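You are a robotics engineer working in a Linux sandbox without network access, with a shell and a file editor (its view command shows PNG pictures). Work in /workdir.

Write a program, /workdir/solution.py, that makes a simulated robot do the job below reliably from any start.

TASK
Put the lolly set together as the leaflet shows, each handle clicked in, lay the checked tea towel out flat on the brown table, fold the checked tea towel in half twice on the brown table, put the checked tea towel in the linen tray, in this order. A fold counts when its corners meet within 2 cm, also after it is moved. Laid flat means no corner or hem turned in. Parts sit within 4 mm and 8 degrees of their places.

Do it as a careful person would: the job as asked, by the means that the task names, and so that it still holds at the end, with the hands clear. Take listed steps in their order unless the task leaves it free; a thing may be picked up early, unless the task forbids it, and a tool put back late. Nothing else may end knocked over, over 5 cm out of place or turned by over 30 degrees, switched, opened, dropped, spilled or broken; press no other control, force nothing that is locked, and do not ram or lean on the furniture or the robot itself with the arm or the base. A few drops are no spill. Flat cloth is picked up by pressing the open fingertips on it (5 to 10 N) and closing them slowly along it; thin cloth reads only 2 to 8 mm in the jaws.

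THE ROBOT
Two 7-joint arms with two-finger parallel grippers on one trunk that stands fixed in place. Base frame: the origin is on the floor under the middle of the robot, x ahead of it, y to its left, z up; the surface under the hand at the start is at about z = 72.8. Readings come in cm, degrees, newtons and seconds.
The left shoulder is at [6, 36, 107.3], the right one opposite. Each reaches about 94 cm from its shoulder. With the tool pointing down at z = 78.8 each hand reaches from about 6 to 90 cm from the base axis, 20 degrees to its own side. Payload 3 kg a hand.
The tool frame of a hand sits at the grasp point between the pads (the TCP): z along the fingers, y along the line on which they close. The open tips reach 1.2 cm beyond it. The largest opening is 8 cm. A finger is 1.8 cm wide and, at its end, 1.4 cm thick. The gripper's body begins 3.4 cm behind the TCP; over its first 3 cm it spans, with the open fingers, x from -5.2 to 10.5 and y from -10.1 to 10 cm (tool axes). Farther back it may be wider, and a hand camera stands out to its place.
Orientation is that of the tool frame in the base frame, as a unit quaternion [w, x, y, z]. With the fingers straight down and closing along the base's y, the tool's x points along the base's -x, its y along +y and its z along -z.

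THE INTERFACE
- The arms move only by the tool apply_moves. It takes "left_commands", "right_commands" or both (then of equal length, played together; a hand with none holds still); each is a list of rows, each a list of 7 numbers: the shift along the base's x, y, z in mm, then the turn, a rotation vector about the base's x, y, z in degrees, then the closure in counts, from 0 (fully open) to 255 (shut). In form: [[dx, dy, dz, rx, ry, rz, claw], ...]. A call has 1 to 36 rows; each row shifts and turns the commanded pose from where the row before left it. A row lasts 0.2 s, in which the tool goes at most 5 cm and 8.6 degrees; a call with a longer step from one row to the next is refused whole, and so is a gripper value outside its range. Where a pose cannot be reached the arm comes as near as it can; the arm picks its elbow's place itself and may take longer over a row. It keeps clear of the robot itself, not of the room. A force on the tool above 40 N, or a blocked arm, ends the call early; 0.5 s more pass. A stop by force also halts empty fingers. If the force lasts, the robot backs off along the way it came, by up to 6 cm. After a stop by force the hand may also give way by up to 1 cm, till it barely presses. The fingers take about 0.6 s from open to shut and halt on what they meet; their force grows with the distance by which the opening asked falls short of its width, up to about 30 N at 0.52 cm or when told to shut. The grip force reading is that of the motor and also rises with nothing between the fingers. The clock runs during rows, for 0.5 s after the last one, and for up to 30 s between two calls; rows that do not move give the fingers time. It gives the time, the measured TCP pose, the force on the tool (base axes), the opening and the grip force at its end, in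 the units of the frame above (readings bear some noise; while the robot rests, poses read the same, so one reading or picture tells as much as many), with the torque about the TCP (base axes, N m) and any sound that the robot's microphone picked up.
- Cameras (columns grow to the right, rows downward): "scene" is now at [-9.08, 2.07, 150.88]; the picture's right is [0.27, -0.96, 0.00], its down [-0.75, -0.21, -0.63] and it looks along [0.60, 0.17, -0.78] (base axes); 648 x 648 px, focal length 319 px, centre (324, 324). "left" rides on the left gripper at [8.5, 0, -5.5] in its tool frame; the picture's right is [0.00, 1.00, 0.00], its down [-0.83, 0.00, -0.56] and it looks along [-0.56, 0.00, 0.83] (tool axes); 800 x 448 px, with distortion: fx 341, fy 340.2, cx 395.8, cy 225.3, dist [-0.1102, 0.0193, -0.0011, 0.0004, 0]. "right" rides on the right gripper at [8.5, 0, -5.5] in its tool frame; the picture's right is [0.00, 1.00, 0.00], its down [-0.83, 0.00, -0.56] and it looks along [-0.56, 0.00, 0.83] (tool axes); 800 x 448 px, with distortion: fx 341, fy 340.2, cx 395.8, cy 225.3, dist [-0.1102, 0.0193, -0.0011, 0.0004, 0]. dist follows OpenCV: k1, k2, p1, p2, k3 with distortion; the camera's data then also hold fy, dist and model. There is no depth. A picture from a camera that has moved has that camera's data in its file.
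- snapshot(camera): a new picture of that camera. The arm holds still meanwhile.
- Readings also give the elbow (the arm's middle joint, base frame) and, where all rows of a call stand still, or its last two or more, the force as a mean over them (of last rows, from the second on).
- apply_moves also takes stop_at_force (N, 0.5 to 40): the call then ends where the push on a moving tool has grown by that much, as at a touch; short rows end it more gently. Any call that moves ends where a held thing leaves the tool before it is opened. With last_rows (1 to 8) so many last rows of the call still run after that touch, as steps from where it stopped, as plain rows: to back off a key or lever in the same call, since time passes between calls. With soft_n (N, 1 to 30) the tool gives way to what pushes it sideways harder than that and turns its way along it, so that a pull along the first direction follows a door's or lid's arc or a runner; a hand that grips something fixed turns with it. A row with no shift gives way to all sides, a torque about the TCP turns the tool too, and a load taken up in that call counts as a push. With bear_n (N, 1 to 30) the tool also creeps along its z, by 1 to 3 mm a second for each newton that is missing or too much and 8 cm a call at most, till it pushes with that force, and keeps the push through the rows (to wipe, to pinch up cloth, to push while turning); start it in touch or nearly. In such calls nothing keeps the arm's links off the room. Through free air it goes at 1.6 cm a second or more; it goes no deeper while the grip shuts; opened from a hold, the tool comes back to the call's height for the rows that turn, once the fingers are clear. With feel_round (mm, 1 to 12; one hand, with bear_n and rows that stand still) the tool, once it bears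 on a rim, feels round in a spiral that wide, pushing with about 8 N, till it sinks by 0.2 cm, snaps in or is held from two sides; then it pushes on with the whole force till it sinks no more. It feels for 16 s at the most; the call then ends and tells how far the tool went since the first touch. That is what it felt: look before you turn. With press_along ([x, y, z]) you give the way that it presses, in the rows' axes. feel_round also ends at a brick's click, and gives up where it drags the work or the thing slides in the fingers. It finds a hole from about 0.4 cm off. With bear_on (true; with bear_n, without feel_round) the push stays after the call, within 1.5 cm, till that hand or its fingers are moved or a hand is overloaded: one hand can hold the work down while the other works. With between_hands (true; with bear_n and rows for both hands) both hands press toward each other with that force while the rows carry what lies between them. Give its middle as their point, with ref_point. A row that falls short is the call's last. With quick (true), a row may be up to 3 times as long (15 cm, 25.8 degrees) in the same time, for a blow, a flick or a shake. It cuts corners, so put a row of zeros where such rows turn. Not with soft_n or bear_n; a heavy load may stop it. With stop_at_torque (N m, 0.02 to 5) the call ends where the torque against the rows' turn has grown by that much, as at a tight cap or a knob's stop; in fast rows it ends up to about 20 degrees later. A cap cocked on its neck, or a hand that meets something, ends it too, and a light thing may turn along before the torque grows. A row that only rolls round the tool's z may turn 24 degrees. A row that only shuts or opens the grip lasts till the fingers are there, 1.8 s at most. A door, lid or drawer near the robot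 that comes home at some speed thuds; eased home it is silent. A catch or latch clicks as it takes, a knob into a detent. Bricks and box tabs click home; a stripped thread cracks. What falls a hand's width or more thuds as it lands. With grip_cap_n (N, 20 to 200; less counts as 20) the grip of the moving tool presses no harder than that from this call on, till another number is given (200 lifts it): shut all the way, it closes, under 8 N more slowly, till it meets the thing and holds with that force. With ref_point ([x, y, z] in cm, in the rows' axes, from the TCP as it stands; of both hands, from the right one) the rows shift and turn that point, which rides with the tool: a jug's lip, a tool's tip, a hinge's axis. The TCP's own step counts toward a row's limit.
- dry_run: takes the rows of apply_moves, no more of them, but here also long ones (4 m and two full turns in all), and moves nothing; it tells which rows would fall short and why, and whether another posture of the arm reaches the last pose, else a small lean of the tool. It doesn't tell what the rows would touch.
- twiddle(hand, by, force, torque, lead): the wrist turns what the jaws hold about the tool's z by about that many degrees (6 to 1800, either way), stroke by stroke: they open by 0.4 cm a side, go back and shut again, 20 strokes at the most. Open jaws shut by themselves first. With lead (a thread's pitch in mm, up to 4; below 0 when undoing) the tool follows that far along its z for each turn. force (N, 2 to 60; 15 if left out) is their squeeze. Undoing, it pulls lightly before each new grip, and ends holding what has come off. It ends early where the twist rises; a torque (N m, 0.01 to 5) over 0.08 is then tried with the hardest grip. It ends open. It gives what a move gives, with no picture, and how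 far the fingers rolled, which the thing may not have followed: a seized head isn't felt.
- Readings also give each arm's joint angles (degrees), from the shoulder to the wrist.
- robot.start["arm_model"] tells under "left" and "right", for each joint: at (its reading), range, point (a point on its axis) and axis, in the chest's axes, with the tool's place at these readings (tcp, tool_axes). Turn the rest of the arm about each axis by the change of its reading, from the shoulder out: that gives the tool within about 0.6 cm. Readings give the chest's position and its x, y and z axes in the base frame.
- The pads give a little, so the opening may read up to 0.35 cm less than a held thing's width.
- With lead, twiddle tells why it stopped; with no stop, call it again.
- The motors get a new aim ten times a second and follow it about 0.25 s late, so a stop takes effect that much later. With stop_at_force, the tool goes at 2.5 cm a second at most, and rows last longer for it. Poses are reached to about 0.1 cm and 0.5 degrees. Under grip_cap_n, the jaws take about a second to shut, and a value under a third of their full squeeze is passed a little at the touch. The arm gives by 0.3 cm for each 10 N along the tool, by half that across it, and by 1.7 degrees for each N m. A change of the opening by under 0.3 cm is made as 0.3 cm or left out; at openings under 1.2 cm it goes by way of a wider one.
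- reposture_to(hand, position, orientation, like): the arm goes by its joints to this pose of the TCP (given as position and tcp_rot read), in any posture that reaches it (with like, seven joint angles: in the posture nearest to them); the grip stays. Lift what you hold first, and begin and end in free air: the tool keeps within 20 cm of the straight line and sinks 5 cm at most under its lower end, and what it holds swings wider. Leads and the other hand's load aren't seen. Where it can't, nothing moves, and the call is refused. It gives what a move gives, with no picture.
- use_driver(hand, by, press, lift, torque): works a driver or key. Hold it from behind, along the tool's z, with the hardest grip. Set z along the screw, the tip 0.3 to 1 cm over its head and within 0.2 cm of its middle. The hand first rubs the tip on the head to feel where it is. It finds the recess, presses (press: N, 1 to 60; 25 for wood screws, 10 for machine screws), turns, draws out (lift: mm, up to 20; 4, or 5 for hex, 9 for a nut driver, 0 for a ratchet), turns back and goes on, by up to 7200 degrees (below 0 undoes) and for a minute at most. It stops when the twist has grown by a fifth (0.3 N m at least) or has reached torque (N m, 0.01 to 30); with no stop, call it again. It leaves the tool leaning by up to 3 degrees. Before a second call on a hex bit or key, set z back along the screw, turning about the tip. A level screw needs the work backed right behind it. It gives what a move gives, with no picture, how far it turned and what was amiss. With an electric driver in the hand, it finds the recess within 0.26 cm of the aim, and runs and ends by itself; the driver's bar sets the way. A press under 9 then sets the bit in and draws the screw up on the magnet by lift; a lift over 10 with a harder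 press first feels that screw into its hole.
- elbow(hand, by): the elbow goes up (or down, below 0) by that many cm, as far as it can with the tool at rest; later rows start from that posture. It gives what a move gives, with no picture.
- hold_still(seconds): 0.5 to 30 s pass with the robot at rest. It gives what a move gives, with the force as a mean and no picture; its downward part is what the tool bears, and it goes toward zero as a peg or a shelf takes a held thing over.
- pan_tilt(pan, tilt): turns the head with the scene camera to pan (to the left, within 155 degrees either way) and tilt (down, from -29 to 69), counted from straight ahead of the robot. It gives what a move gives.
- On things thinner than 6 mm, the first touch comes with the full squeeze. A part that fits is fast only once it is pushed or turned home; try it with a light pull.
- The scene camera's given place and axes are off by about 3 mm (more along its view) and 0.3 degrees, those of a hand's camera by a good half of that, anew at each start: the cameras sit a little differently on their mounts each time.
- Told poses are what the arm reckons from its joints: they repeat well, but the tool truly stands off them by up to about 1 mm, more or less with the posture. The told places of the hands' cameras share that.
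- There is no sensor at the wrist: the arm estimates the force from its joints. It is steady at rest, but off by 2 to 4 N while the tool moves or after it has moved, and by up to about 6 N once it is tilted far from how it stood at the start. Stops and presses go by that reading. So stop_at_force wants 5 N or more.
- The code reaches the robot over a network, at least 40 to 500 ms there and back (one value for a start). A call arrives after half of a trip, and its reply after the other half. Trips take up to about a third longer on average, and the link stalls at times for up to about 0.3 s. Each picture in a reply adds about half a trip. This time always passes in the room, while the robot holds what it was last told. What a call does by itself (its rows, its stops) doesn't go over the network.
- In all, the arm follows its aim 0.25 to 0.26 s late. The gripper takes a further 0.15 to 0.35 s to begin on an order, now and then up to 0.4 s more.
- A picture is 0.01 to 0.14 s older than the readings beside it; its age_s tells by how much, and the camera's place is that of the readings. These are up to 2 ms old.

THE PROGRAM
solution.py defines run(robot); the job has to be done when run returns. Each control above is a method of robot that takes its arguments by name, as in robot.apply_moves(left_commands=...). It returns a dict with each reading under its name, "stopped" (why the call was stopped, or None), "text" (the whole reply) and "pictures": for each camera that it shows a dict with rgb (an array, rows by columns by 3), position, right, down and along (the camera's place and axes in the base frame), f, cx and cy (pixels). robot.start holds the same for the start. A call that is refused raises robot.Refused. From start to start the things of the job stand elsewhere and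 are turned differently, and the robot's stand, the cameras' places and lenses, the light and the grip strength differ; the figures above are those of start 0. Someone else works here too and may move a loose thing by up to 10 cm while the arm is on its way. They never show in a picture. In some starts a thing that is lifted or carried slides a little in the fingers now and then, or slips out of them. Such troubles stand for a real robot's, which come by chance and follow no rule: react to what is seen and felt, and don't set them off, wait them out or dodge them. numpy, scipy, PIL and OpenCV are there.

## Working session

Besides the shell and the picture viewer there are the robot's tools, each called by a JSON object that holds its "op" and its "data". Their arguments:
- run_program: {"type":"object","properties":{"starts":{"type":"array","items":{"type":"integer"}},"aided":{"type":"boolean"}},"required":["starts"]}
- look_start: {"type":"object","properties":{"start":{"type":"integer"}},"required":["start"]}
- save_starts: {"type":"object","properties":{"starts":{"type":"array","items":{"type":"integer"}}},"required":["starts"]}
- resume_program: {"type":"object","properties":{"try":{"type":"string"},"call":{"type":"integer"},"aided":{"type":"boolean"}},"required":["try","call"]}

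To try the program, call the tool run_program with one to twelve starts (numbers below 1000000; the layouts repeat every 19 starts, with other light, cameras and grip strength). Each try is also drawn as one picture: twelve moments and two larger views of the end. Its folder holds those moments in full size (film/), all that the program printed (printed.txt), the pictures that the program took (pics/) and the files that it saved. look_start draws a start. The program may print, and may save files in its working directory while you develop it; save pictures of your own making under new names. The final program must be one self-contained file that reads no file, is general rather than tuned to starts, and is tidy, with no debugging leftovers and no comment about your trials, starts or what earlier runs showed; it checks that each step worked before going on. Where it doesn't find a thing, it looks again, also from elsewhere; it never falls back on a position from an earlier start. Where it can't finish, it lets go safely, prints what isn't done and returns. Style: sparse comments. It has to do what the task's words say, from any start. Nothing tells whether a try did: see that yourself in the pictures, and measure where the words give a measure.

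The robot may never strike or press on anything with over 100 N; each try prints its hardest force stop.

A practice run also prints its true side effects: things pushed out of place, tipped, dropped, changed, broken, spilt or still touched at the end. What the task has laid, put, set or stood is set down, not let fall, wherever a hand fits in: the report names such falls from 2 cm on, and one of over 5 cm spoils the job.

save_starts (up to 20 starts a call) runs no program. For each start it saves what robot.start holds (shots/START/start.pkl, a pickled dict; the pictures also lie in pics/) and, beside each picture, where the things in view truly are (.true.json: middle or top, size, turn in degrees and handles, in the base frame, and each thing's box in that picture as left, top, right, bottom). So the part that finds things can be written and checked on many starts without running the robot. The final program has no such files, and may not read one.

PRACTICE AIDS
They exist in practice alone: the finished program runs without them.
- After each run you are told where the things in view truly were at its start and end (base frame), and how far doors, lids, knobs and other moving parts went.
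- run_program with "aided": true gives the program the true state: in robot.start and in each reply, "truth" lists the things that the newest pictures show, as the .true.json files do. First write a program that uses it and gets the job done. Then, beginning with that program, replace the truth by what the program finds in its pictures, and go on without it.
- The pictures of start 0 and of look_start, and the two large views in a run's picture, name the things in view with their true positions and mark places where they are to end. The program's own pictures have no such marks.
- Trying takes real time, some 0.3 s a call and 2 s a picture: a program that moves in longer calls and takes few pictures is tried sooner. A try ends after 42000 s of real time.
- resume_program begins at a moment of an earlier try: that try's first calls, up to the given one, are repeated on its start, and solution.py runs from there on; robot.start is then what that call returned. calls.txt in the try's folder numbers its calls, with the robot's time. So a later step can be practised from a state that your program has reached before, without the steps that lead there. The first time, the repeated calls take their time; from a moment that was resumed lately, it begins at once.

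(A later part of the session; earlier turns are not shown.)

```bash
cd /workdir; cat src/33_flat.py src/34_fold.py
```

```text
class Flattening(Towel):
    """Draws the towel over the table's rim, which opens what is tucked under its near side, and wipes open what lies on top."""

    ROLL_ROOM = 20

    def flatten(self):
        corners, lacks, slack = self.inspect()
        for step, cure in enumerate((self.iron, self.brush, self.iron, self.brush)):
            if max(lacks.max(), slack) < 0.7 + 0.1 * step:
                break
            if step == 2 and (lacks[:2].max() > 1.2 or sides_of(corners)[1::2].max() < SHORT - 1.2):
                break
            if cure(corners, lacks):
                corners, lacks, slack = self.inspect()
        if max(lacks.max(), slack) > 1.1:
            raise Failure("the towel does not come to lie flat")
        return corners

    def inspect(self):
        """Where the corners should be, by how much the cloth falls short at each of them, and how slack or dented the hems are."""
        outline = self.overview()
        pose, length, width = outline.sheet()
        box, rim = apply(pose, np.sign(CORNERS) * [width / 2, length / 2, 0]), cKDTree(outline.points)
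        inwards, share = inwards_of(box), outline.area / (LONG * SHORT)
        ends = outline.points[np.argmin(outline.points @ inwards.T, axis=0)]
        corners = np.array([outline.square(*corner) for corner in zip(ends, inwards)])
        lacks, slack = ((ends - box) * inwards).sum(1) - 1.2, np.inf
        true(self, f"SHEET {share:.2f} {length:.1f} {width:.1f} lacks {lacks} sides {sides_of(corners)} at {apply(inverse(self.site), pose[:3, 3])[:2]} {gap(pose, self.site)[1]:.0f} |", None)  #D
        if share < 0.6 or gap(pose, self.site)[1] > 30:
            raise Failure("the towel has not opened out")
        with contextlib.suppress(Failure):
            outlines, corners = self.close_ups(corners)
            lacks = np.maximum(lacks, [-o.reach(*corner) for o, *corner in zip(outlines, corners, inwards)])
            slack = np.abs(sides_of(corners) - [LONG, SHORT] * 2).max() - 0.1
        hems = np.linspace(ends, np.roll(ends, -1, 0), 20)[2:-2]
        dents, nearest = rim.query(hems)
        slack = max(slack, np.max(dents * (~outline.covers(hems) & outline.sure[nearest])) - 0.8)
        log("FLAWS", lacks, slack)  #D
        return corners, lacks, slack

    def hem(self, half, *stops, left=0.0):
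        return {h: [(self.at(ahead, left + SIDE[h] * half, height), self.way(-1, 0)) for ahead, height in stops] for h in HANDS}

    def landing(self, half):
        """How far ahead and to the left the held hem is best set down, and the stances there."""
        options = []
        for shift, left in itertools.product((0, -1.5, 1.5), (0, 1.5, 3)):
            end = self.near + SHORT - NIP + shift
            choices = {h: self.stances(h, self.at(end, left + SIDE[h] * half), self.way(-1, 0), 0.0, frame(3.5 * self.way(0, SIDE[h])))
                       for h in HANDS}
            cost, plan = self.together({h: [s for s in choices[h] if s.turn == self.held[h]] for h in HANDS})
            options.append((cost + (abs(shift) + left) / 2, end, left, plan))
        return min(options, key=lambda option: option[0])[1:]

    def iron(self, corners, lacks):
        """Hangs the towel from two ridges in its far hem, draws it onto the site and spreads the ridges out again."""
        rig, across, insets = self.rig, self.way(0, -1), np.clip(1.9 * (lacks[:2] - 0.8), 0, 1.9)
        insets += min(itertools.product((0, 1.9), (0, 1.9, 3.8)), key=lambda more: self.pinch_plan(self.hem_grips(corners, insets + more))[0] + sum(more))
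        grips = self.hem_grips(corners, insets)
        log("IRON", 1, insets)  #D
        if not self.pinch_sides(grips, unit(grips["right"][0] - grips["left"][0])):
            return True
        self.carry(self.hem(self.apart / 2 - 0.2, (0, 16), (self.edge + 6, 33), (self.edge - 3, 36)), speed=2.5, smooth=4, settle=5)
        half = self.tauten(LONG - 2 * RIDGE + 1.4 - insets.sum())
        true(self, f"HUNG")  #D
        end, left, plan = self.landing(half)
        self.carry(joined(self.hem(half, (self.edge - 3, 22), (self.edge + 14, 10), (end - 0.8, 5), left=left),
                          self.hem(half - 0.8, (end - 0.8, 1.3), left=left)), speed=2.2, smooth=3)
        if not plan:
            log("NO TOUCHDOWN")  #D
            self.release(HANDS)
            return True
        rig.move_both({h: shifted(heeled(s.tool, SIDE[h] * across), 0.9 * Z) for h, s in plan.items()}, speed=1.0, turn=5.0)
        for hand in HANDS:
            rig.probe(hand, shifted(rig.pose(hand), -1.5 * Z), 0.16, 6)
        true(self, f"DOWN {np.array([rig.place(h)[2] - s.tool[2, 3] for h, s in plan.items()])} {[round(angle_between(s.tool[:3, 2], -Z)) for s in plan.values()]}")  #D
        self.held.clear()
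        self.work_on_cloth(HANDS, RIDGE + 1, across)
        self.lift_off()
        return True

    def presses(self, hand, spot, *motions):
        """Stances for pressing the shut fingers on a spot."""
        found = [stance for turn in (0, 45, 90, 135) for stance in self.stances(hand, spot, heading(turn), 0.0, *motions)[:3]]
        return sorted(found, key=lambda stance: stance.cost)

    def brush(self, corners, lacks):
        """Pins the towel with one hand and runs the other's fingertips lightly out over each blunt corner; tells whether it did."""
        rig, cloth, done = self.rig, Hull([*(corners - 9 * Z), *(corners + 9 * Z)]), False
        for corner, inward, lack in itertools.compress(zip(corners, inwards_of(corners), lacks), lacks > 0.8):
            start, stroke, options = corner + (2 * lack + 4) * inward, -(2 * lack + 5) * inward, []
            wipes = {hand: self.presses(hand, start, frame(stroke)) for hand in HANDS}
            for turn, length, hand in itertools.product((0, 20, -20, 40, -40), (22, 28), HANDS):
                spot = start + length * rot(Z, turn) @ inward
                if cloth.distance(spot) < -2 and all(option[0] > 1 + abs(turn) / 20 for option in options):
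                    cost, plan = self.together({hand: wipes[hand], OTHER[hand]: self.presses(OTHER[hand], spot)})
                    options.append((cost + abs(turn) / 20, plan, hand))
            _, plan, hand = min(options, key=lambda option: option[0], default=[None] * 3)
            log("WIPE" if plan else "NO WIPE", hand, apply(inverse(self.site), corner)[:2])  #D
            with contextlib.suppress(Failure):
                self.touch(plan, [0.0, 0.0])
                rig.move(OTHER[hand], shifted(rig.pose(OTHER[hand]), -0.25 * Z), settle=2)
                tool = shifted(rig.pose(hand), 0.08 * Z)
                rig.move(hand, [tool, tool, shifted(tool, stroke)], speed=0.7)
                self.lift_off()
                done = True
        return done


class Folding(Towel):
    """Folds by lifting the towel at both ends of its middle line and laying it down to one side."""

    ROLL_ROOM = 20

    def crease(self, place, half, *stops):
        """Ways for hands that hold a crease along the y of a place."""
        return {h: [(apply(place, [ahead, SIDE[h] * half, height]), -SIDE[h] * place[:3, 1]) for ahead, height in stops] for h in HANDS}

    def awkward(self, place, half, *aheads):
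        """A rough cost of holding a crease ahead of a place: arms stretched, cramped or passing over the other hand."""
        tips, lacks = {h: apply(place, [(ahead, SIDE[h] * half, 0) for ahead in aheads]) for h in HANDS}, []
        for hand, arm in self.rig.arms.items():
            out, across = (tips[hand] - arm.shoulder) * [1, 1, 0], tips[OTHER[hand]] - tips[hand]
            aside = -SIDE[hand] * np.cross(unit(out), across)[:, 2]
            lacks += [(norm(out) - 76) / 8, (38 - norm(out)) / 10, ((out * across).sum(1) < 0) * (19 - aside) / 5]
        return (np.maximum(lacks, 0) ** 2).sum(0).max()

    def strain(self, ways, plan):
        """How awkward it is for the arms to follow their ways from given stances."""
        try:
            return np.mean([cost for cost, _ in self.track(ways, plan)])
        except Failure:
            return np.inf

    def stroke_off(self, way, stroke, width):
        """Opens the jaws on the move, so that the rear fingers lay the pinched ridges flat."""
        rows = {hand: [] for hand in HANDS}
        for share, hand in itertools.product((0.25, 0.5, 0.75, 1, 1, 1), HANDS):
            self.rig.asked[hand] = share * width
            rows[hand].append(self.rig.row(hand, stroke / 12 * way))
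        self.rig.send(rows)
        left, right = map(self.tips, HANDS)
        with contextlib.suppress(Failure):
            self.carry(self.crease(midway(left, right), norm(left - right) / 2, (stroke / 2, 1)), speed=1.0, smooth=1, settle=0)
        self.held.clear()
        self.rig.move_both({hand: shifted(backed(self.rig.pose(hand), 3), 3 * Z) for hand in HANDS}, speed=1.0)

    def half_places(self):
        """Places for the first crease, best first: the towel has to slide from there to the rim."""
        room, options = self.room, []
        things, lane = cKDTree(room.obstacles()[:, :2]), LANE.skin[LANE.skin[:, 2] < 0.1]
        for ahead, left, turn in itertools.product((3, 7), range(-4, 36, 2), range(-90, 91, 15)):
            place = room.rim @ frame(left * Y, rot(Z, turn)) @ frame(-HALF.mean(0))
            place = shifted(place, (ahead - room.rim_distance(apply(place, HALF)).min()) * room.rim[:3, 0])
            side = self.near_end(apply(place, HALF))[0]
            free = [things.query(apply(blend(side, room.rim, share), lane)[:, :2])[0].min() for share in (0, 0.25, 0.5, 0.75)]
            cost = self.awkward(place, 16.5, -24, 0) + self.awkward(side, 10.5, 4) + norm(np.divide(gap(side, room.rim), (60, 60))) ** 2
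            options.append((cost + tightness(free[0] - 2, 5.0) + tightness(min(free) - 0.5, 2.0), place))
        return [option for option in sorted(options, key=lambda option: option[0])[:12] if option[0] < np.inf]

    def near_end(self, corners):
        """The end of the folded towel that faces the rim, and the hand on the side of its hems."""
        ends = (midway(*corners[[2, 1]]), "left"), (midway(*corners[[0, 3]]), "right")
        return min(ends, key=lambda end: gap(end[0], self.room.rim)[1])

    def lifting(self, start, top, half, height):
        shares = ((0, 0.25), (0.33, 0.65), (0.67, 0.9), (1, 1))
        return joined(*(self.crease(blend(start, top, across), half, (0, up * height)) for across, up in shares))

    def fold_once(self, corners):
        """Returns the corners of the folded towel, those of the crease first."""
        places, options = self.half_places(), []
        for grips in self.middle_grips(corners, RIDGE, NIP):
            cost, plan = self.pinch_plan(grips)
            start, half = midway(grips["left"][0], grips["right"][0]), norm(grips["left"][0] - grips["right"][0]) / 2
            for rank, place in places if plan else ():
                lift = self.lifting(start, place @ frame(-(1.15 * HALF_DROP + 4) * X), half, HALF_DROP + 4)
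                lay = self.crease(place, half, (-17, HALF_DROP / 2 + 3.3), (-3, 2.5), (0, 1))
                options.append((cost + rank + self.strain(joined(lift, lay, self.crease(place, half, (6.5, 2))), plan), grips, lift, lay, place))
        log("fold options", np.array([o[0] for o in options]), np.array([p[0] for p in places])[[0, -1]])  #D
        cost, *choice = min(options, key=lambda option: option[0], default=[np.inf])
        if cost == np.inf:
            raise Failure("the arms cannot fold the towel where it lies")
        grips, lift, lay, place = choice
        log("place", apply(inverse(self.site), place[:3, 3])[:2], round(bearing(place[:3, 0]) - bearing(self.site[:3, 0])))  #D
        if not self.pinch_sides(grips):
            raise Failure("the hands got no good hold of the towel's middle")
        self.carry(lift, speed=2.0, smooth=3)
        self.rig.rest(2.0)
        errs(self, "up 1")  #D
        self.carry(lay, speed=2.0, smooth=3)
        self.stroke_off(place[:3, 0], 6.0, 6.0)
        return apply(place, HALF)

    def check_half(self, corners):
        """Where the corners do not meet, the folded towel is longer or wider than a half."""
        outlines, corners = self.close_ups(corners, 0.4)
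        ways = unit(np.roll(corners, -1, 0) - corners)
        bounds = np.array([o.bound(corners[k], ways[k], -ways[k - 1]) for k, o in enumerate(outlines)])
        lacks = [-outlines[k].reach(bounds[k], unit(ways[k] - ways[k - 1])) for k in (2, 3)]
        excess = (sides_of(bounds) - [SHORT, LONG / 2] * 2)[1:]
        errs(self, f"FOLD1 {excess} {np.array(lacks)} |", None)  #D
        if (excess > [0.75, 1.1, 0.75]).any() or excess.min() < -1.5 or max(lacks) > 1.3:
            raise Failure("the first fold is askew")
        return corners


def midway(left, right):
    """The level frame in the middle between two points, with its y toward the first."""
    return frame((left + right) / 2, rot(Z, bearing(left - right) - 90))


def joined(*ways):
    return {hand: [stop for way in ways for stop in way[hand]] for hand in HANDS}
```

```bash
cd /workdir; cat src/35_rim.py src/36_stow.py src/90_run.py src/01_dev.py src/95_dev.py
```

```text
class Rim(Towel):
    """Takes all layers of the folded towel by their faces where one side of it sticks out over the table's rim.

    A side is a frame in the middle of that side, with its x into the cloth. A stop tells how far ahead of a side
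    and how high the near fingertips are, how far the tools lean and, optionally, how wide the jaws are.
    """

    OVERHANG, SPAN, BITE = 2.5, 10.5, 3.6
    IN_TRAY = frame(-8.0 * X)
    hems = "left"
    TRAY_STOPS = (12, 22, 35), (14.5, 16.3, 35), (12, 12.3, 35), (5.5, 4.2, 22), (BITE, 1.9, 22)

    @property
    def rim(self):
        return self.room.rim

    def abreast(self, side, ahead, height, lean=0.0, width=0.0, span=SPAN):
        return {h: backed(side @ frame((ahead, SIDE[h] * span, height), rot(Y, -lean)) @ down(width / 2 * X, -90 * SIDE[h]), TIP)
                for h in HANDS}

    def follow(self, side, *stops, **options):
        tools = [self.abreast(side, *stop) for stop in stops]
        stopped = self.rig.move_both({h: [t[h] for t in tools] for h in HANDS}, **options)
        self.check_holds()
        self.room.check(stopped, {})
        self.room.go({hand: tool for hand, tool in tools[-1].items() if not self.rig.is_at(hand, tool)})

    def work_jaws(self, side, first, last, rows):
        """Goes evenly from one stop to the next, opening included; the jaws are told a row ahead, as they begin late."""
        stops = np.linspace(first, last, rows + 1)
        tools = [self.abreast(side, *stop) for stop in [*stops, last]]
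        self.room.check(self.rig.play({h: [t[h] for t in tools] for h in HANDS}, [*stops[1:, 3], last[3], last[3]]), {})

    def feel(self):
        room, rig, site = self.room, self.rig, self.room.rim_site()
        seen = max((site @ frame(left * Y) for left in range(-12, 7)), key=room.elbow_room)
        rig.asked.update(left=0.0, right=0.0)
        room.travel(self.abreast(seen, 0, 10))
        for hand in HANDS:
            for ahead in (-3.5, -6, -8.5):
                room.go({hand: self.abreast(seen, ahead, 2)[hand]}, speed=1.5)
                if not rig.probe(hand, self.abreast(seen, ahead, -1.2)[hand], 0.4, 7):
                    break
                room.go({hand: shifted(rig.pose(hand), 2 * Z)})
            if self.tips(hand)[2] > room.z - 0.6 or not rig.probe(hand, self.abreast(seen, 4, -1.2)[hand], 0.3, 6):
                raise Failure("the table's rim is not where it was seen")
        log("felt", *(apply(inverse(seen), self.tips(h))[0] + 1.42 for h in HANDS), site[:3, 3])  #D
        felt = midway(*(at_height(self.tips(h), room.z) for h in HANDS)) @ frame(1.42 * X)
        room.rim = felt @ frame((inverse(felt) @ site)[1, 3] * Y)
        room.table.pose = felt @ frame((0.7, (inverse(felt) @ room.table.pose)[1, 3], 0))
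        self.follow(felt, (-2.2, -1), (-2.2, 2), (0, 10), speed=1.5)

    def draw_out(self, side):
        """Slides the towel under the fingertips until that side of it overhangs."""
        rig, depth = self.rig, self.OVERHANG + 2.1
        rig.asked.update(left=0.0, right=0.0)
        self.room.travel(self.abreast(side, depth, 10))
        side = self.side_below(side)
        self.follow(side, (depth, 2), speed=0.8)
        for hand, tool in self.abreast(side, depth, -0.6).items():
            rig.probe(hand, tool, 0.16, 6)
        way = [blend(side, self.rim @ frame(-self.OVERHANG * X), share) @ inverse(side) for share in np.linspace(0, 1, 7)[1:]]
        stopped = rig.move_both({h: [motion @ rig.pose(h) for motion in way] for h in HANDS},
                                speed=0.8, turn=3.0, settle=2, bear_n=4, press_along=[0, 0, -1])
        self.room.check(stopped, {})
        self.follow(self.rim, (2.1, 6), speed=1.5)
        errs(self, "at rim", "left")  #D

    def clears_plate(self, *stop):
        bodies = [Thing(GRIPPER, tool) for tool in self.abreast(self.rim, *stop).values()]
        return Thing(PLATE, np.eye(4)).distance(skin_of(bodies)).min() > 0.45

    def scoop(self, side, *stops):
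        """Slips the near fingers under the overhang from the sides, lifts it with the backs of their pads and shuts the jaws on it.

        The tools lean as far as they can if the arms are to get to the given stops afterwards.
        """
        room, rig = self.room, self.rig
        room.park()
        for hand in HANDS:
            rig.reposture(hand, room.home(hand))
        rig.asked.update(left=OPEN, right=OPEN)
        # Leaning high up takes the wrists round their straight posture.
        room.travel(self.abreast(self.rim, 12, 25, 10))
        for lean, dip in [s for s in SCOOPS[:-1] if self.clears_plate(-0.45, -s[1], s[0], OPEN, 15.5)] + [SCOOPS[-1]]:
            *approach, beside, under = way = [(10, 22, lean, OPEN), (4, 8, lean, OPEN), (-0.45, 3, lean, OPEN, 15.5),
                                              (-0.45, -dip, lean, OPEN, 15.5), (-0.45, -dip, lean, OPEN)]
            lift = (5, 6, max(lean, 25)), (14, 21, max(lean, 25))
            if rig.in_reach([self.abreast(self.rim, *s) for s in (*way, *lift)] + [self.abreast(side, *s) for s in stops]):
                break
            log("   dry", lean)  #D
        last = next((angle for angle in (lean, lean - 6) if self.clears_plate(-0.3, 0.4, angle)), 15)
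        self.follow(self.rim, *approach, speed=1.5, turn=4.0)
        self.follow(self.rim, beside, speed=0.6, settle=2)
        self.follow(self.rim, under, speed=0.6, settle=2)
        errs(self, f"under {lean} {last}", "left"); rig.look("right")  #D
        self.follow(self.rim, (-0.3, 0.4, lean, OPEN), speed=0.3)
        self.held.update(left=0, right=0)
        self.work_jaws(self.rim, (-0.3, 0.4, lean, OPEN), (-0.3, 0.4, last, 0), 12)
        errs(self, "shut", "left"); rig.look("right")  #D
        self.follow(self.rim, *lift, speed=1.5, smooth=3)

    def let_go(self, side, height, lean):
        """Lays the held side down and draws the near fingers out from under it."""
        self.follow(side, (self.BITE, height, lean), speed=0.8, smooth=2)
        errs(self, "down", "left")  #D
        self.held.clear()
        self.work_jaws(side, (self.BITE, height, lean, 0), (self.BITE - 0.5, height, lean, 4), 6)
        self.follow(side, (0, height, lean, 4), (-0.6, height + 2, lean, 4), (1, height + 10, 10, 4), speed=0.7)
        errs(self, "let go", None)  #D

    def check_packet(self, side, floor=0.0):
        """A layer that sticks out makes the folded towel longer or wider than a quarter."""
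        hems = [apply(inverse(side), Outline(self.room, self.rig.look(hand), floor + 0.5).hems) for hand in HANDS]
        hems = [np.vstack([points[SIDE[hand] * points[:, 1] > 7], 5 * X]) for hand, points in zip(HANDS, hems)]
        lengths = np.array([np.ptp(points[:, 0]) for points in hems])
        width = hems[0][:, 1].max() - hems[1][:, 1].min()
        errs(self, f"PACKET {lengths} {width:.1f} |", None)  #D
        if np.abs(lengths - SHORT / 2).max() > 2 or abs(width - LONG / 2) > 2:
            raise Failure("the second fold is askew")

    def side_below(self, guess):
        """The side whose corners the hands' cameras see under them, measured from the towel's own corners."""
        corners = {}
        for hand in HANDS:
            outline, ahead, across = Outline(self.room, self.rig.look(hand)), guess[:3, 0], -SIDE[hand] * guess[:3, 1]
            tip = outline.corner_like(guess[:3, 3] - LONG / 4 * across, unit(ahead + across), 5.0).tip
            corners[hand] = outline.bound(tip, ahead, across)
        errs(self, f"below {np.ravel(apply(inverse(self.site), [*corners.values()])[:, :2])} |", None)  #D
        if abs(norm(corners["left"] - corners["right"]) - LONG / 2) > 2.5:
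            raise Failure("a side of the folded towel does not lie straight")
        return frame(corners[self.hems], midway(*corners.values())[:3, :3]) @ frame(-LONG / 4 * SIDE[self.hems] * Y)

    def fold_again(self, side, hems):
        """Hangs the towel from one end, draws its lower half onto the table and lays the upper half back over it."""
        self.hems = hems
        self.draw_out(side)
        self.scoop(self.rim, (10, SHORT), (-4, SHORT), (-4, SHORT - 7), (27.5, 15.3, 20), (7, 1.6, 25), (3, 1.6, 25, 4), (4, 12, 10, 4))
        self.follow(self.rim, (10, SHORT), (-4, SHORT), speed=2.0, turn=4.0, smooth=3)
        self.rig.rest(2.0)
        self.follow(self.rim, (-4, SHORT - 7), speed=1.5, smooth=2)
        self.follow(self.rim, (27.5, 15.3, 20), speed=2.0, smooth=4)
        self.follow(self.rim, (20.5, 15, 25), (14.5, 10.5, 25), speed=1.4, smooth=4)
        side = self.side_below(self.rim @ frame(3.5 * X))
        self.follow(side, (6.8, 7.6, 25), (4.6, 4.5, 25), speed=0.8, smooth=2)
        side, slide = self.side_below(side), 0.0
        for _ in range(3):
            # The upper half may drag the lower one along.
            aim, before = side @ frame((0.4 * slide - 0.6) * X), side
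            self.follow(aim, (self.BITE + 0.5, 3.0, 25), (self.BITE, 1.6, 25), speed=0.8, smooth=2)
            side = self.side_below(side)
            slide = (inverse(before) @ side)[0, 3]
            if (inverse(aim) @ side)[0, 3] > 0.2:
                break
        self.let_go(aim, 1.6, 25)
        self.check_packet(side)
        return side

    def berth(self):
        """The nearest place for the tray at which both hands reach into it; its x runs across the tray."""
        room, now, options = self.room, self.room.tray.pose, []
        things = room.obstacles(room.tray)
        taken = np.vstack([things[things[:, 2] < room.z + 1], apply(self.rim, PACKET.skin - self.OVERHANG * X)])
        kept = np.vstack([taken, apply(self.rim, PACKET.skin * [0.6, 1.25, 1] - 3 * X)])
        for ahead, left, turn in itertools.product(range(12, 40, 2), range(-4, 44, 2), range(-30, 41, 10)):
            place = self.rim @ frame((ahead, left, 0), rot(Z, turn))
            pose = min((place @ frame(R=rot(Z, quarter)) for quarter in (90, -90)), key=lambda p: gap(p, now)[1])
            overhang = max(-room.rim_distance(apply(pose, TRAY.corners)).min(), 0)
            if overhang < 3 and clearance([Thing(TRAY, pose)], kept) > 2.5 \
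                    and clearance([Thing(TRAY, blend(now, pose, share)) for share in (0.25, 0.5, 0.75)], taken) > 1.5:
                options.append(((sum(gap(pose, now)) + abs(turn)) / 100 + (overhang / 3) ** 2, place))
        tools = [[self.abreast(place @ self.IN_TRAY, *stop) for stop in self.TRAY_STOPS] for _, place in options]
        costs, joints = np.array([cost for cost, _ in options]), {}
        for hand, arm in self.rig.arms.items() if options else ():
            angles, slack = arm.solve([[stop[hand] for stop in stops] for stops in tools])
            joints[hand], slack = angles.reshape(len(tools), -1, 7), slack.reshape(len(tools), -1).min(1)
            costs += np.where(slack < 4, np.inf, np.maximum(20 - slack, 0) / 15)
        for k in np.argsort(costs)[:np.isfinite(costs).sum()]:
            if all(clearance(hand_parts(stop["left"], 1.6) + hand_parts(stop["right"], 1.6), things) > 2
                   and room.room_between({h: joints[h][k, n] for h in HANDS}) > 2 for n, stop in enumerate(tools[k])):
                log("berth", costs[k], apply(inverse(self.rim), options[k][1][:3, 3])[:2], round(gap(options[k][1], self.rim)[1]))  #D
                return options[k][1]
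        raise Failure("there is no place for the tray within both arms' reach")

    def lay_in(self, berth):
        tray = min((self.room.tray.pose @ frame(R=rot(Z, quarter)) for quarter in (90, -90)), key=lambda place: gap(place, berth)[1])
        side, (over, inside, *along, last) = tray @ self.IN_TRAY, self.TRAY_STOPS
        self.scoop(side, *self.TRAY_STOPS, (0, 1.9, 22, 4), (1, 12, 10, 4))
        self.follow(blend(self.rim, side, 0.5), over, speed=2.0, turn=4.0, smooth=2)
        self.follow(side, over, speed=2.0, turn=4.0, smooth=3)
        self.rig.rest(2.0)
        self.follow(side, inside, speed=0.8, smooth=2, settle=4)
        errs(self, "inside", "left")  #D
        self.follow(side, *along, speed=1.5, smooth=3)
        self.let_go(side, *last[1:])
        self.check_packet(side, TRAY_FLOOR)


SCOOPS = (40, 3.0), (35, 2.7), (30, 2.4), (26, 2.1), (22, 2.0)


# ---------------------------------------------------------------- the tray

def locate_tray(room):
    room.park()
    for turn in (0, -15, 15):
        room.rig.turn_head(turn + (40 if room.tray is None else bearing(room.tray.pose[:3, 3])), 50)
        tray = find_tray(room.rig.look("scene"), room.table, room.tray)
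        if tray:
            room.tray = Thing(TRAY_WALLS, tray.pose)
            log("tray", tray.pose[:3, 3], bearing(tray.pose[:3, 0]), [(t.get("centre"), t.get("yaw")) for t in room.rig.robot.truth if "tray" in t["name"]])  #D
            return tray.pose
    raise Failure("the tray is not to be seen")


def slide_tray(room, goal):
    """Takes a wall of the tray with the left hand and slides the tray to the goal."""
    rig, arm = room.rig, room.rig.arms["left"]
    for _ in range(4):
        now = room.tray.pose
        goal = min((goal @ frame(R=rot(Z, half)) for half in (0, 180)), key=lambda p: gap(p, now)[1])
        if gap(now, goal)[0] < 1.5 and gap(now, goal)[1] < 5:
            return
        way, options = [blend(now, goal, share) for share in np.linspace(0, 1, 9)], []
        walls = (0, 15.2), (90, 11.2), (180, 15.2), (270, 11.2)
        for (turn, reach), along, flip, lean in itertools.product(walls, (0, 5, -5), (90, -90), (0, 15, -15)):
            hold = down(rot(Z, turn) @ [reach, along, 3.2], turn + flip, lean)
            joints, slack = arm.solve([pose @ hold for pose in way])
            if slack.min() > 4 and np.abs(np.diff(joints, axis=0)).max() < 45:
                options.append((reach / 4 + abs(along) / 5 + abs(lean) / 15 + max(25 - slack.min(), 0) / 5, hold, joints[0]))
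        if not options:
            raise Failure("the tray is out of reach")
        _, hold, joints = min(options, key=lambda option: option[0])
        rig.asked["left"] = 3.2
        room.travel({"left": shifted(now @ hold, 5 * Z)}, {"left": joints})
        if not rig.probe("left", now @ hold, 0.5, 8) and rig.grip("left", 0.0, wait=2, grip_cap_n=200) > 0.15:
            log("wall", hold[:3, 3], rig.opening("left"), rig.state["left_finger_force"])  #D
            rig.move("left", [pose @ hold for pose in way[1:]], speed=1.2, turn=3.5, smooth=3)
            log("slid", rig.force("left"), rig.opening("left"), rig.state["stopped"])  #D
            room.tray.pose = rig.pose("left") @ inverse(hold)
        rig.grip("left", 3.2, wait=2)
        room.go({"left": room.raised(rig.pose("left"), 8)}, speed=2.0)
        locate_tray(room)
    raise Failure("the tray does not go where it should")


# ---------------------------------------------------------------- the job

def put_towel_away(room):
    home, rim = locate_tray(room), Rim(room)
    room.rig.grip(HANDS, 0.0, grip_cap_n=200)
    rim.feel()
    for _ in range(24):
        folding = Folding(room)
        try:
            corners = folding.check_half(folding.fold_once(Spreading(room).spread()))
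            rim.draw_out(rim.fold_again(*folding.near_end(corners)))
            locate_tray(room)
            berth = rim.berth()
            errs(rim, "FOLD2")  #D
            slide_tray(room, berth @ frame(R=rot(Z, 90)))
            rim.lay_in(berth)
            if PAR["again"]: errs(rim, "SUCCESS"); continue  #D
            return
        except Failure as trouble:
            true(folding, f"TROUBLE {trouble}")  #D
            folding.put_down()
        finally:
            room.park()
            slide_tray(room, home)
            errs(rim, "END")  #D
    raise Failure("the towel is not neatly folded in the tray")


def do_job(room):
    room.go({h: shifted(room.rig.pose(h), [-4, 0, 10]) for h in HANDS})
    room.park()
    room.calibrate_cameras()
    room.find_furniture()
    Assembly(room).run()
    room.park()
    dump(room, f'room{CALLS[0]}.pkl'); log("ASSEMBLED")  #D
    put_towel_away(room)


def run(robot):
    robot = Spy(robot)  #D
    room = Room(Rig(robot))
    try:
        do_job(room)
    except (Failure, robot.Refused) as trouble:
        print(f"Not done: {'' if len(room.seated) == len(SEATS) else 'the lolly set and '}the towel, as {trouble}.")
        with contextlib.suppress(Failure):
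            if room.carried:
                Assembly(room).recover()
            elif room.pinched:
                Towel(room).put_down()
    with contextlib.suppress(Failure):
        room.park()
import time, pickle  #D
np.set_printoptions(precision=2, suppress=True, linewidth=220)  #D
T0, CALLS, LOGFILE = time.time(), [0, 0.0], [None]  #D
def log(*a):  #D
    print(f"[{CALLS[0]} {CALLS[1]:.0f}s {time.time() - T0:.0f}r]", *(np.round(x, 2) if isinstance(x, float) or isinstance(x, tuple) and all(isinstance(y, float) for y in x) else x for x in a), file=LOGFILE[0], flush=True)  #D
PICS, LIMIT, PAR = [0], [6000], dict(again=True)  #D
def note(kind, **k):  #D
    pickle.dump(dict(k, kind=kind, pic=PICS[0], call=CALLS[0]), open("notes.pkl", "ab"))  #D
def extra(rig):  #D
    return " | ".join(l for l in rig.state["text"].split("\n") if not l.startswith(("left_", "right_", "chest", "head", "clock")) and "joints allow" not in l)  #D
class Spy:  #D
    def __init__(self, robot):  #D
        self.robot, self.start, self.Refused, self.truth = robot, robot.start, robot.Refused, []  #D
        LOGFILE[0] = open("log.txt", "w")  #D
    def __getattr__(self, name):  #D
        def call(**k):  #D
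            CALLS[0] += 1  #D
            if time.time() - T0 > LIMIT[0]: raise TimeoutError  #D
            r = getattr(self.robot, name)(**k)  #D
            CALLS[1] = r.get("clock", CALLS[1]) or CALLS[1]  #D
            if name == "snapshot":  #D
                PICS[0] += 1  #D
                self.truth = r.get("truth") or []  #D
            return r  #D
        return call  #D
def dump(room, name, **more):  #D
    t = lambda x: None if x is None else (x.shape.name, x.pose)  #D
    pickle.dump(dict({k: t(getattr(room, k)) for k in ("table", "tray", "leaflet", "stand", "block")}, loose=[t(x) for x in room.loose], seated={k: t(x) for k, x in room.seated.items()}, heap=room.heap, errors=room.rig.mount_errors, mounts=room.rig.mounts, start={k: v for k, v in room.rig.robot.start.items() if k not in ('pictures', 'text', 'truth')}, **more), open(name, "wb"))  #D
def tell(rig, text, camera=None):  #D
    camera and rig.look(camera)  #D
    t = [t for t in rig.robot.truth if t["name"] == "checked tea towel"]  #D
    log(text, *(("| true", " ".join("%.1f,%.1f,%.1f" % tuple(c) for c in t[0]["own_corners"]), t[0]["lies_open"]) if t else ()))  #D
    return np.array(t[0]["own_corners"]) if t else None  #D
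def true(S, tag, cam="scene"):  #D
    cam and S.rig.look(cam); t = [t for t in S.rig.robot.truth if t["name"] == "checked tea towel"]  #D
    c = np.array(t[0]["own_corners"]) if t else np.zeros((0, 3))  #D
    log(tag, " ".join("%.1f,%.1f,%.1f" % tuple(p) for p in apply(inverse(S.site), c)), t and t[0]["lies_open"], "tcp", *(np.round(apply(inverse(S.site), backed(S.rig.pose(h), -TIP)[:3, 3]), 1) for h in HANDS if h in S.held))  #D
    return np.array([at_height(p, S.room.z) for p in c])  #D
def errs(S, tag, cam="scene"):  #D
    cam and S.rig.look(cam); t = [t for t in S.rig.robot.truth if t["name"] == "checked tea towel"]  #D
    if not t: return log(tag, "unseen", [S.rig.opening(h) for h in HANDS])  #D
    c = apply(inverse(S.site), np.array(t[0]["own_corners"]))  #D
    near = ["%d%d:%.1f(%.1f,%.1f,%.1f)" % (i, j, norm(c[i] - c[j]), *(c[j] - c[i])) for i, j in itertools.combinations(range(4), 2) if norm(c[i] - c[j]) < 9]  #D
    log(tag, " ".join("%.1f,%.1f,%.1f" % tuple(p) for p in c), *(near if len(near) < 3 else ["max %.1f" % norm(c[:, None] - c).max()]), [S.rig.opening(h) for h in HANDS])  #D


_run = run  #D
def run(robot):  #D
    import traceback  #D
    try: _run(robot)  #D
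    except Exception as e: log(traceback.format_exc()); print("EXC", repr(e)[:80])  #D
```

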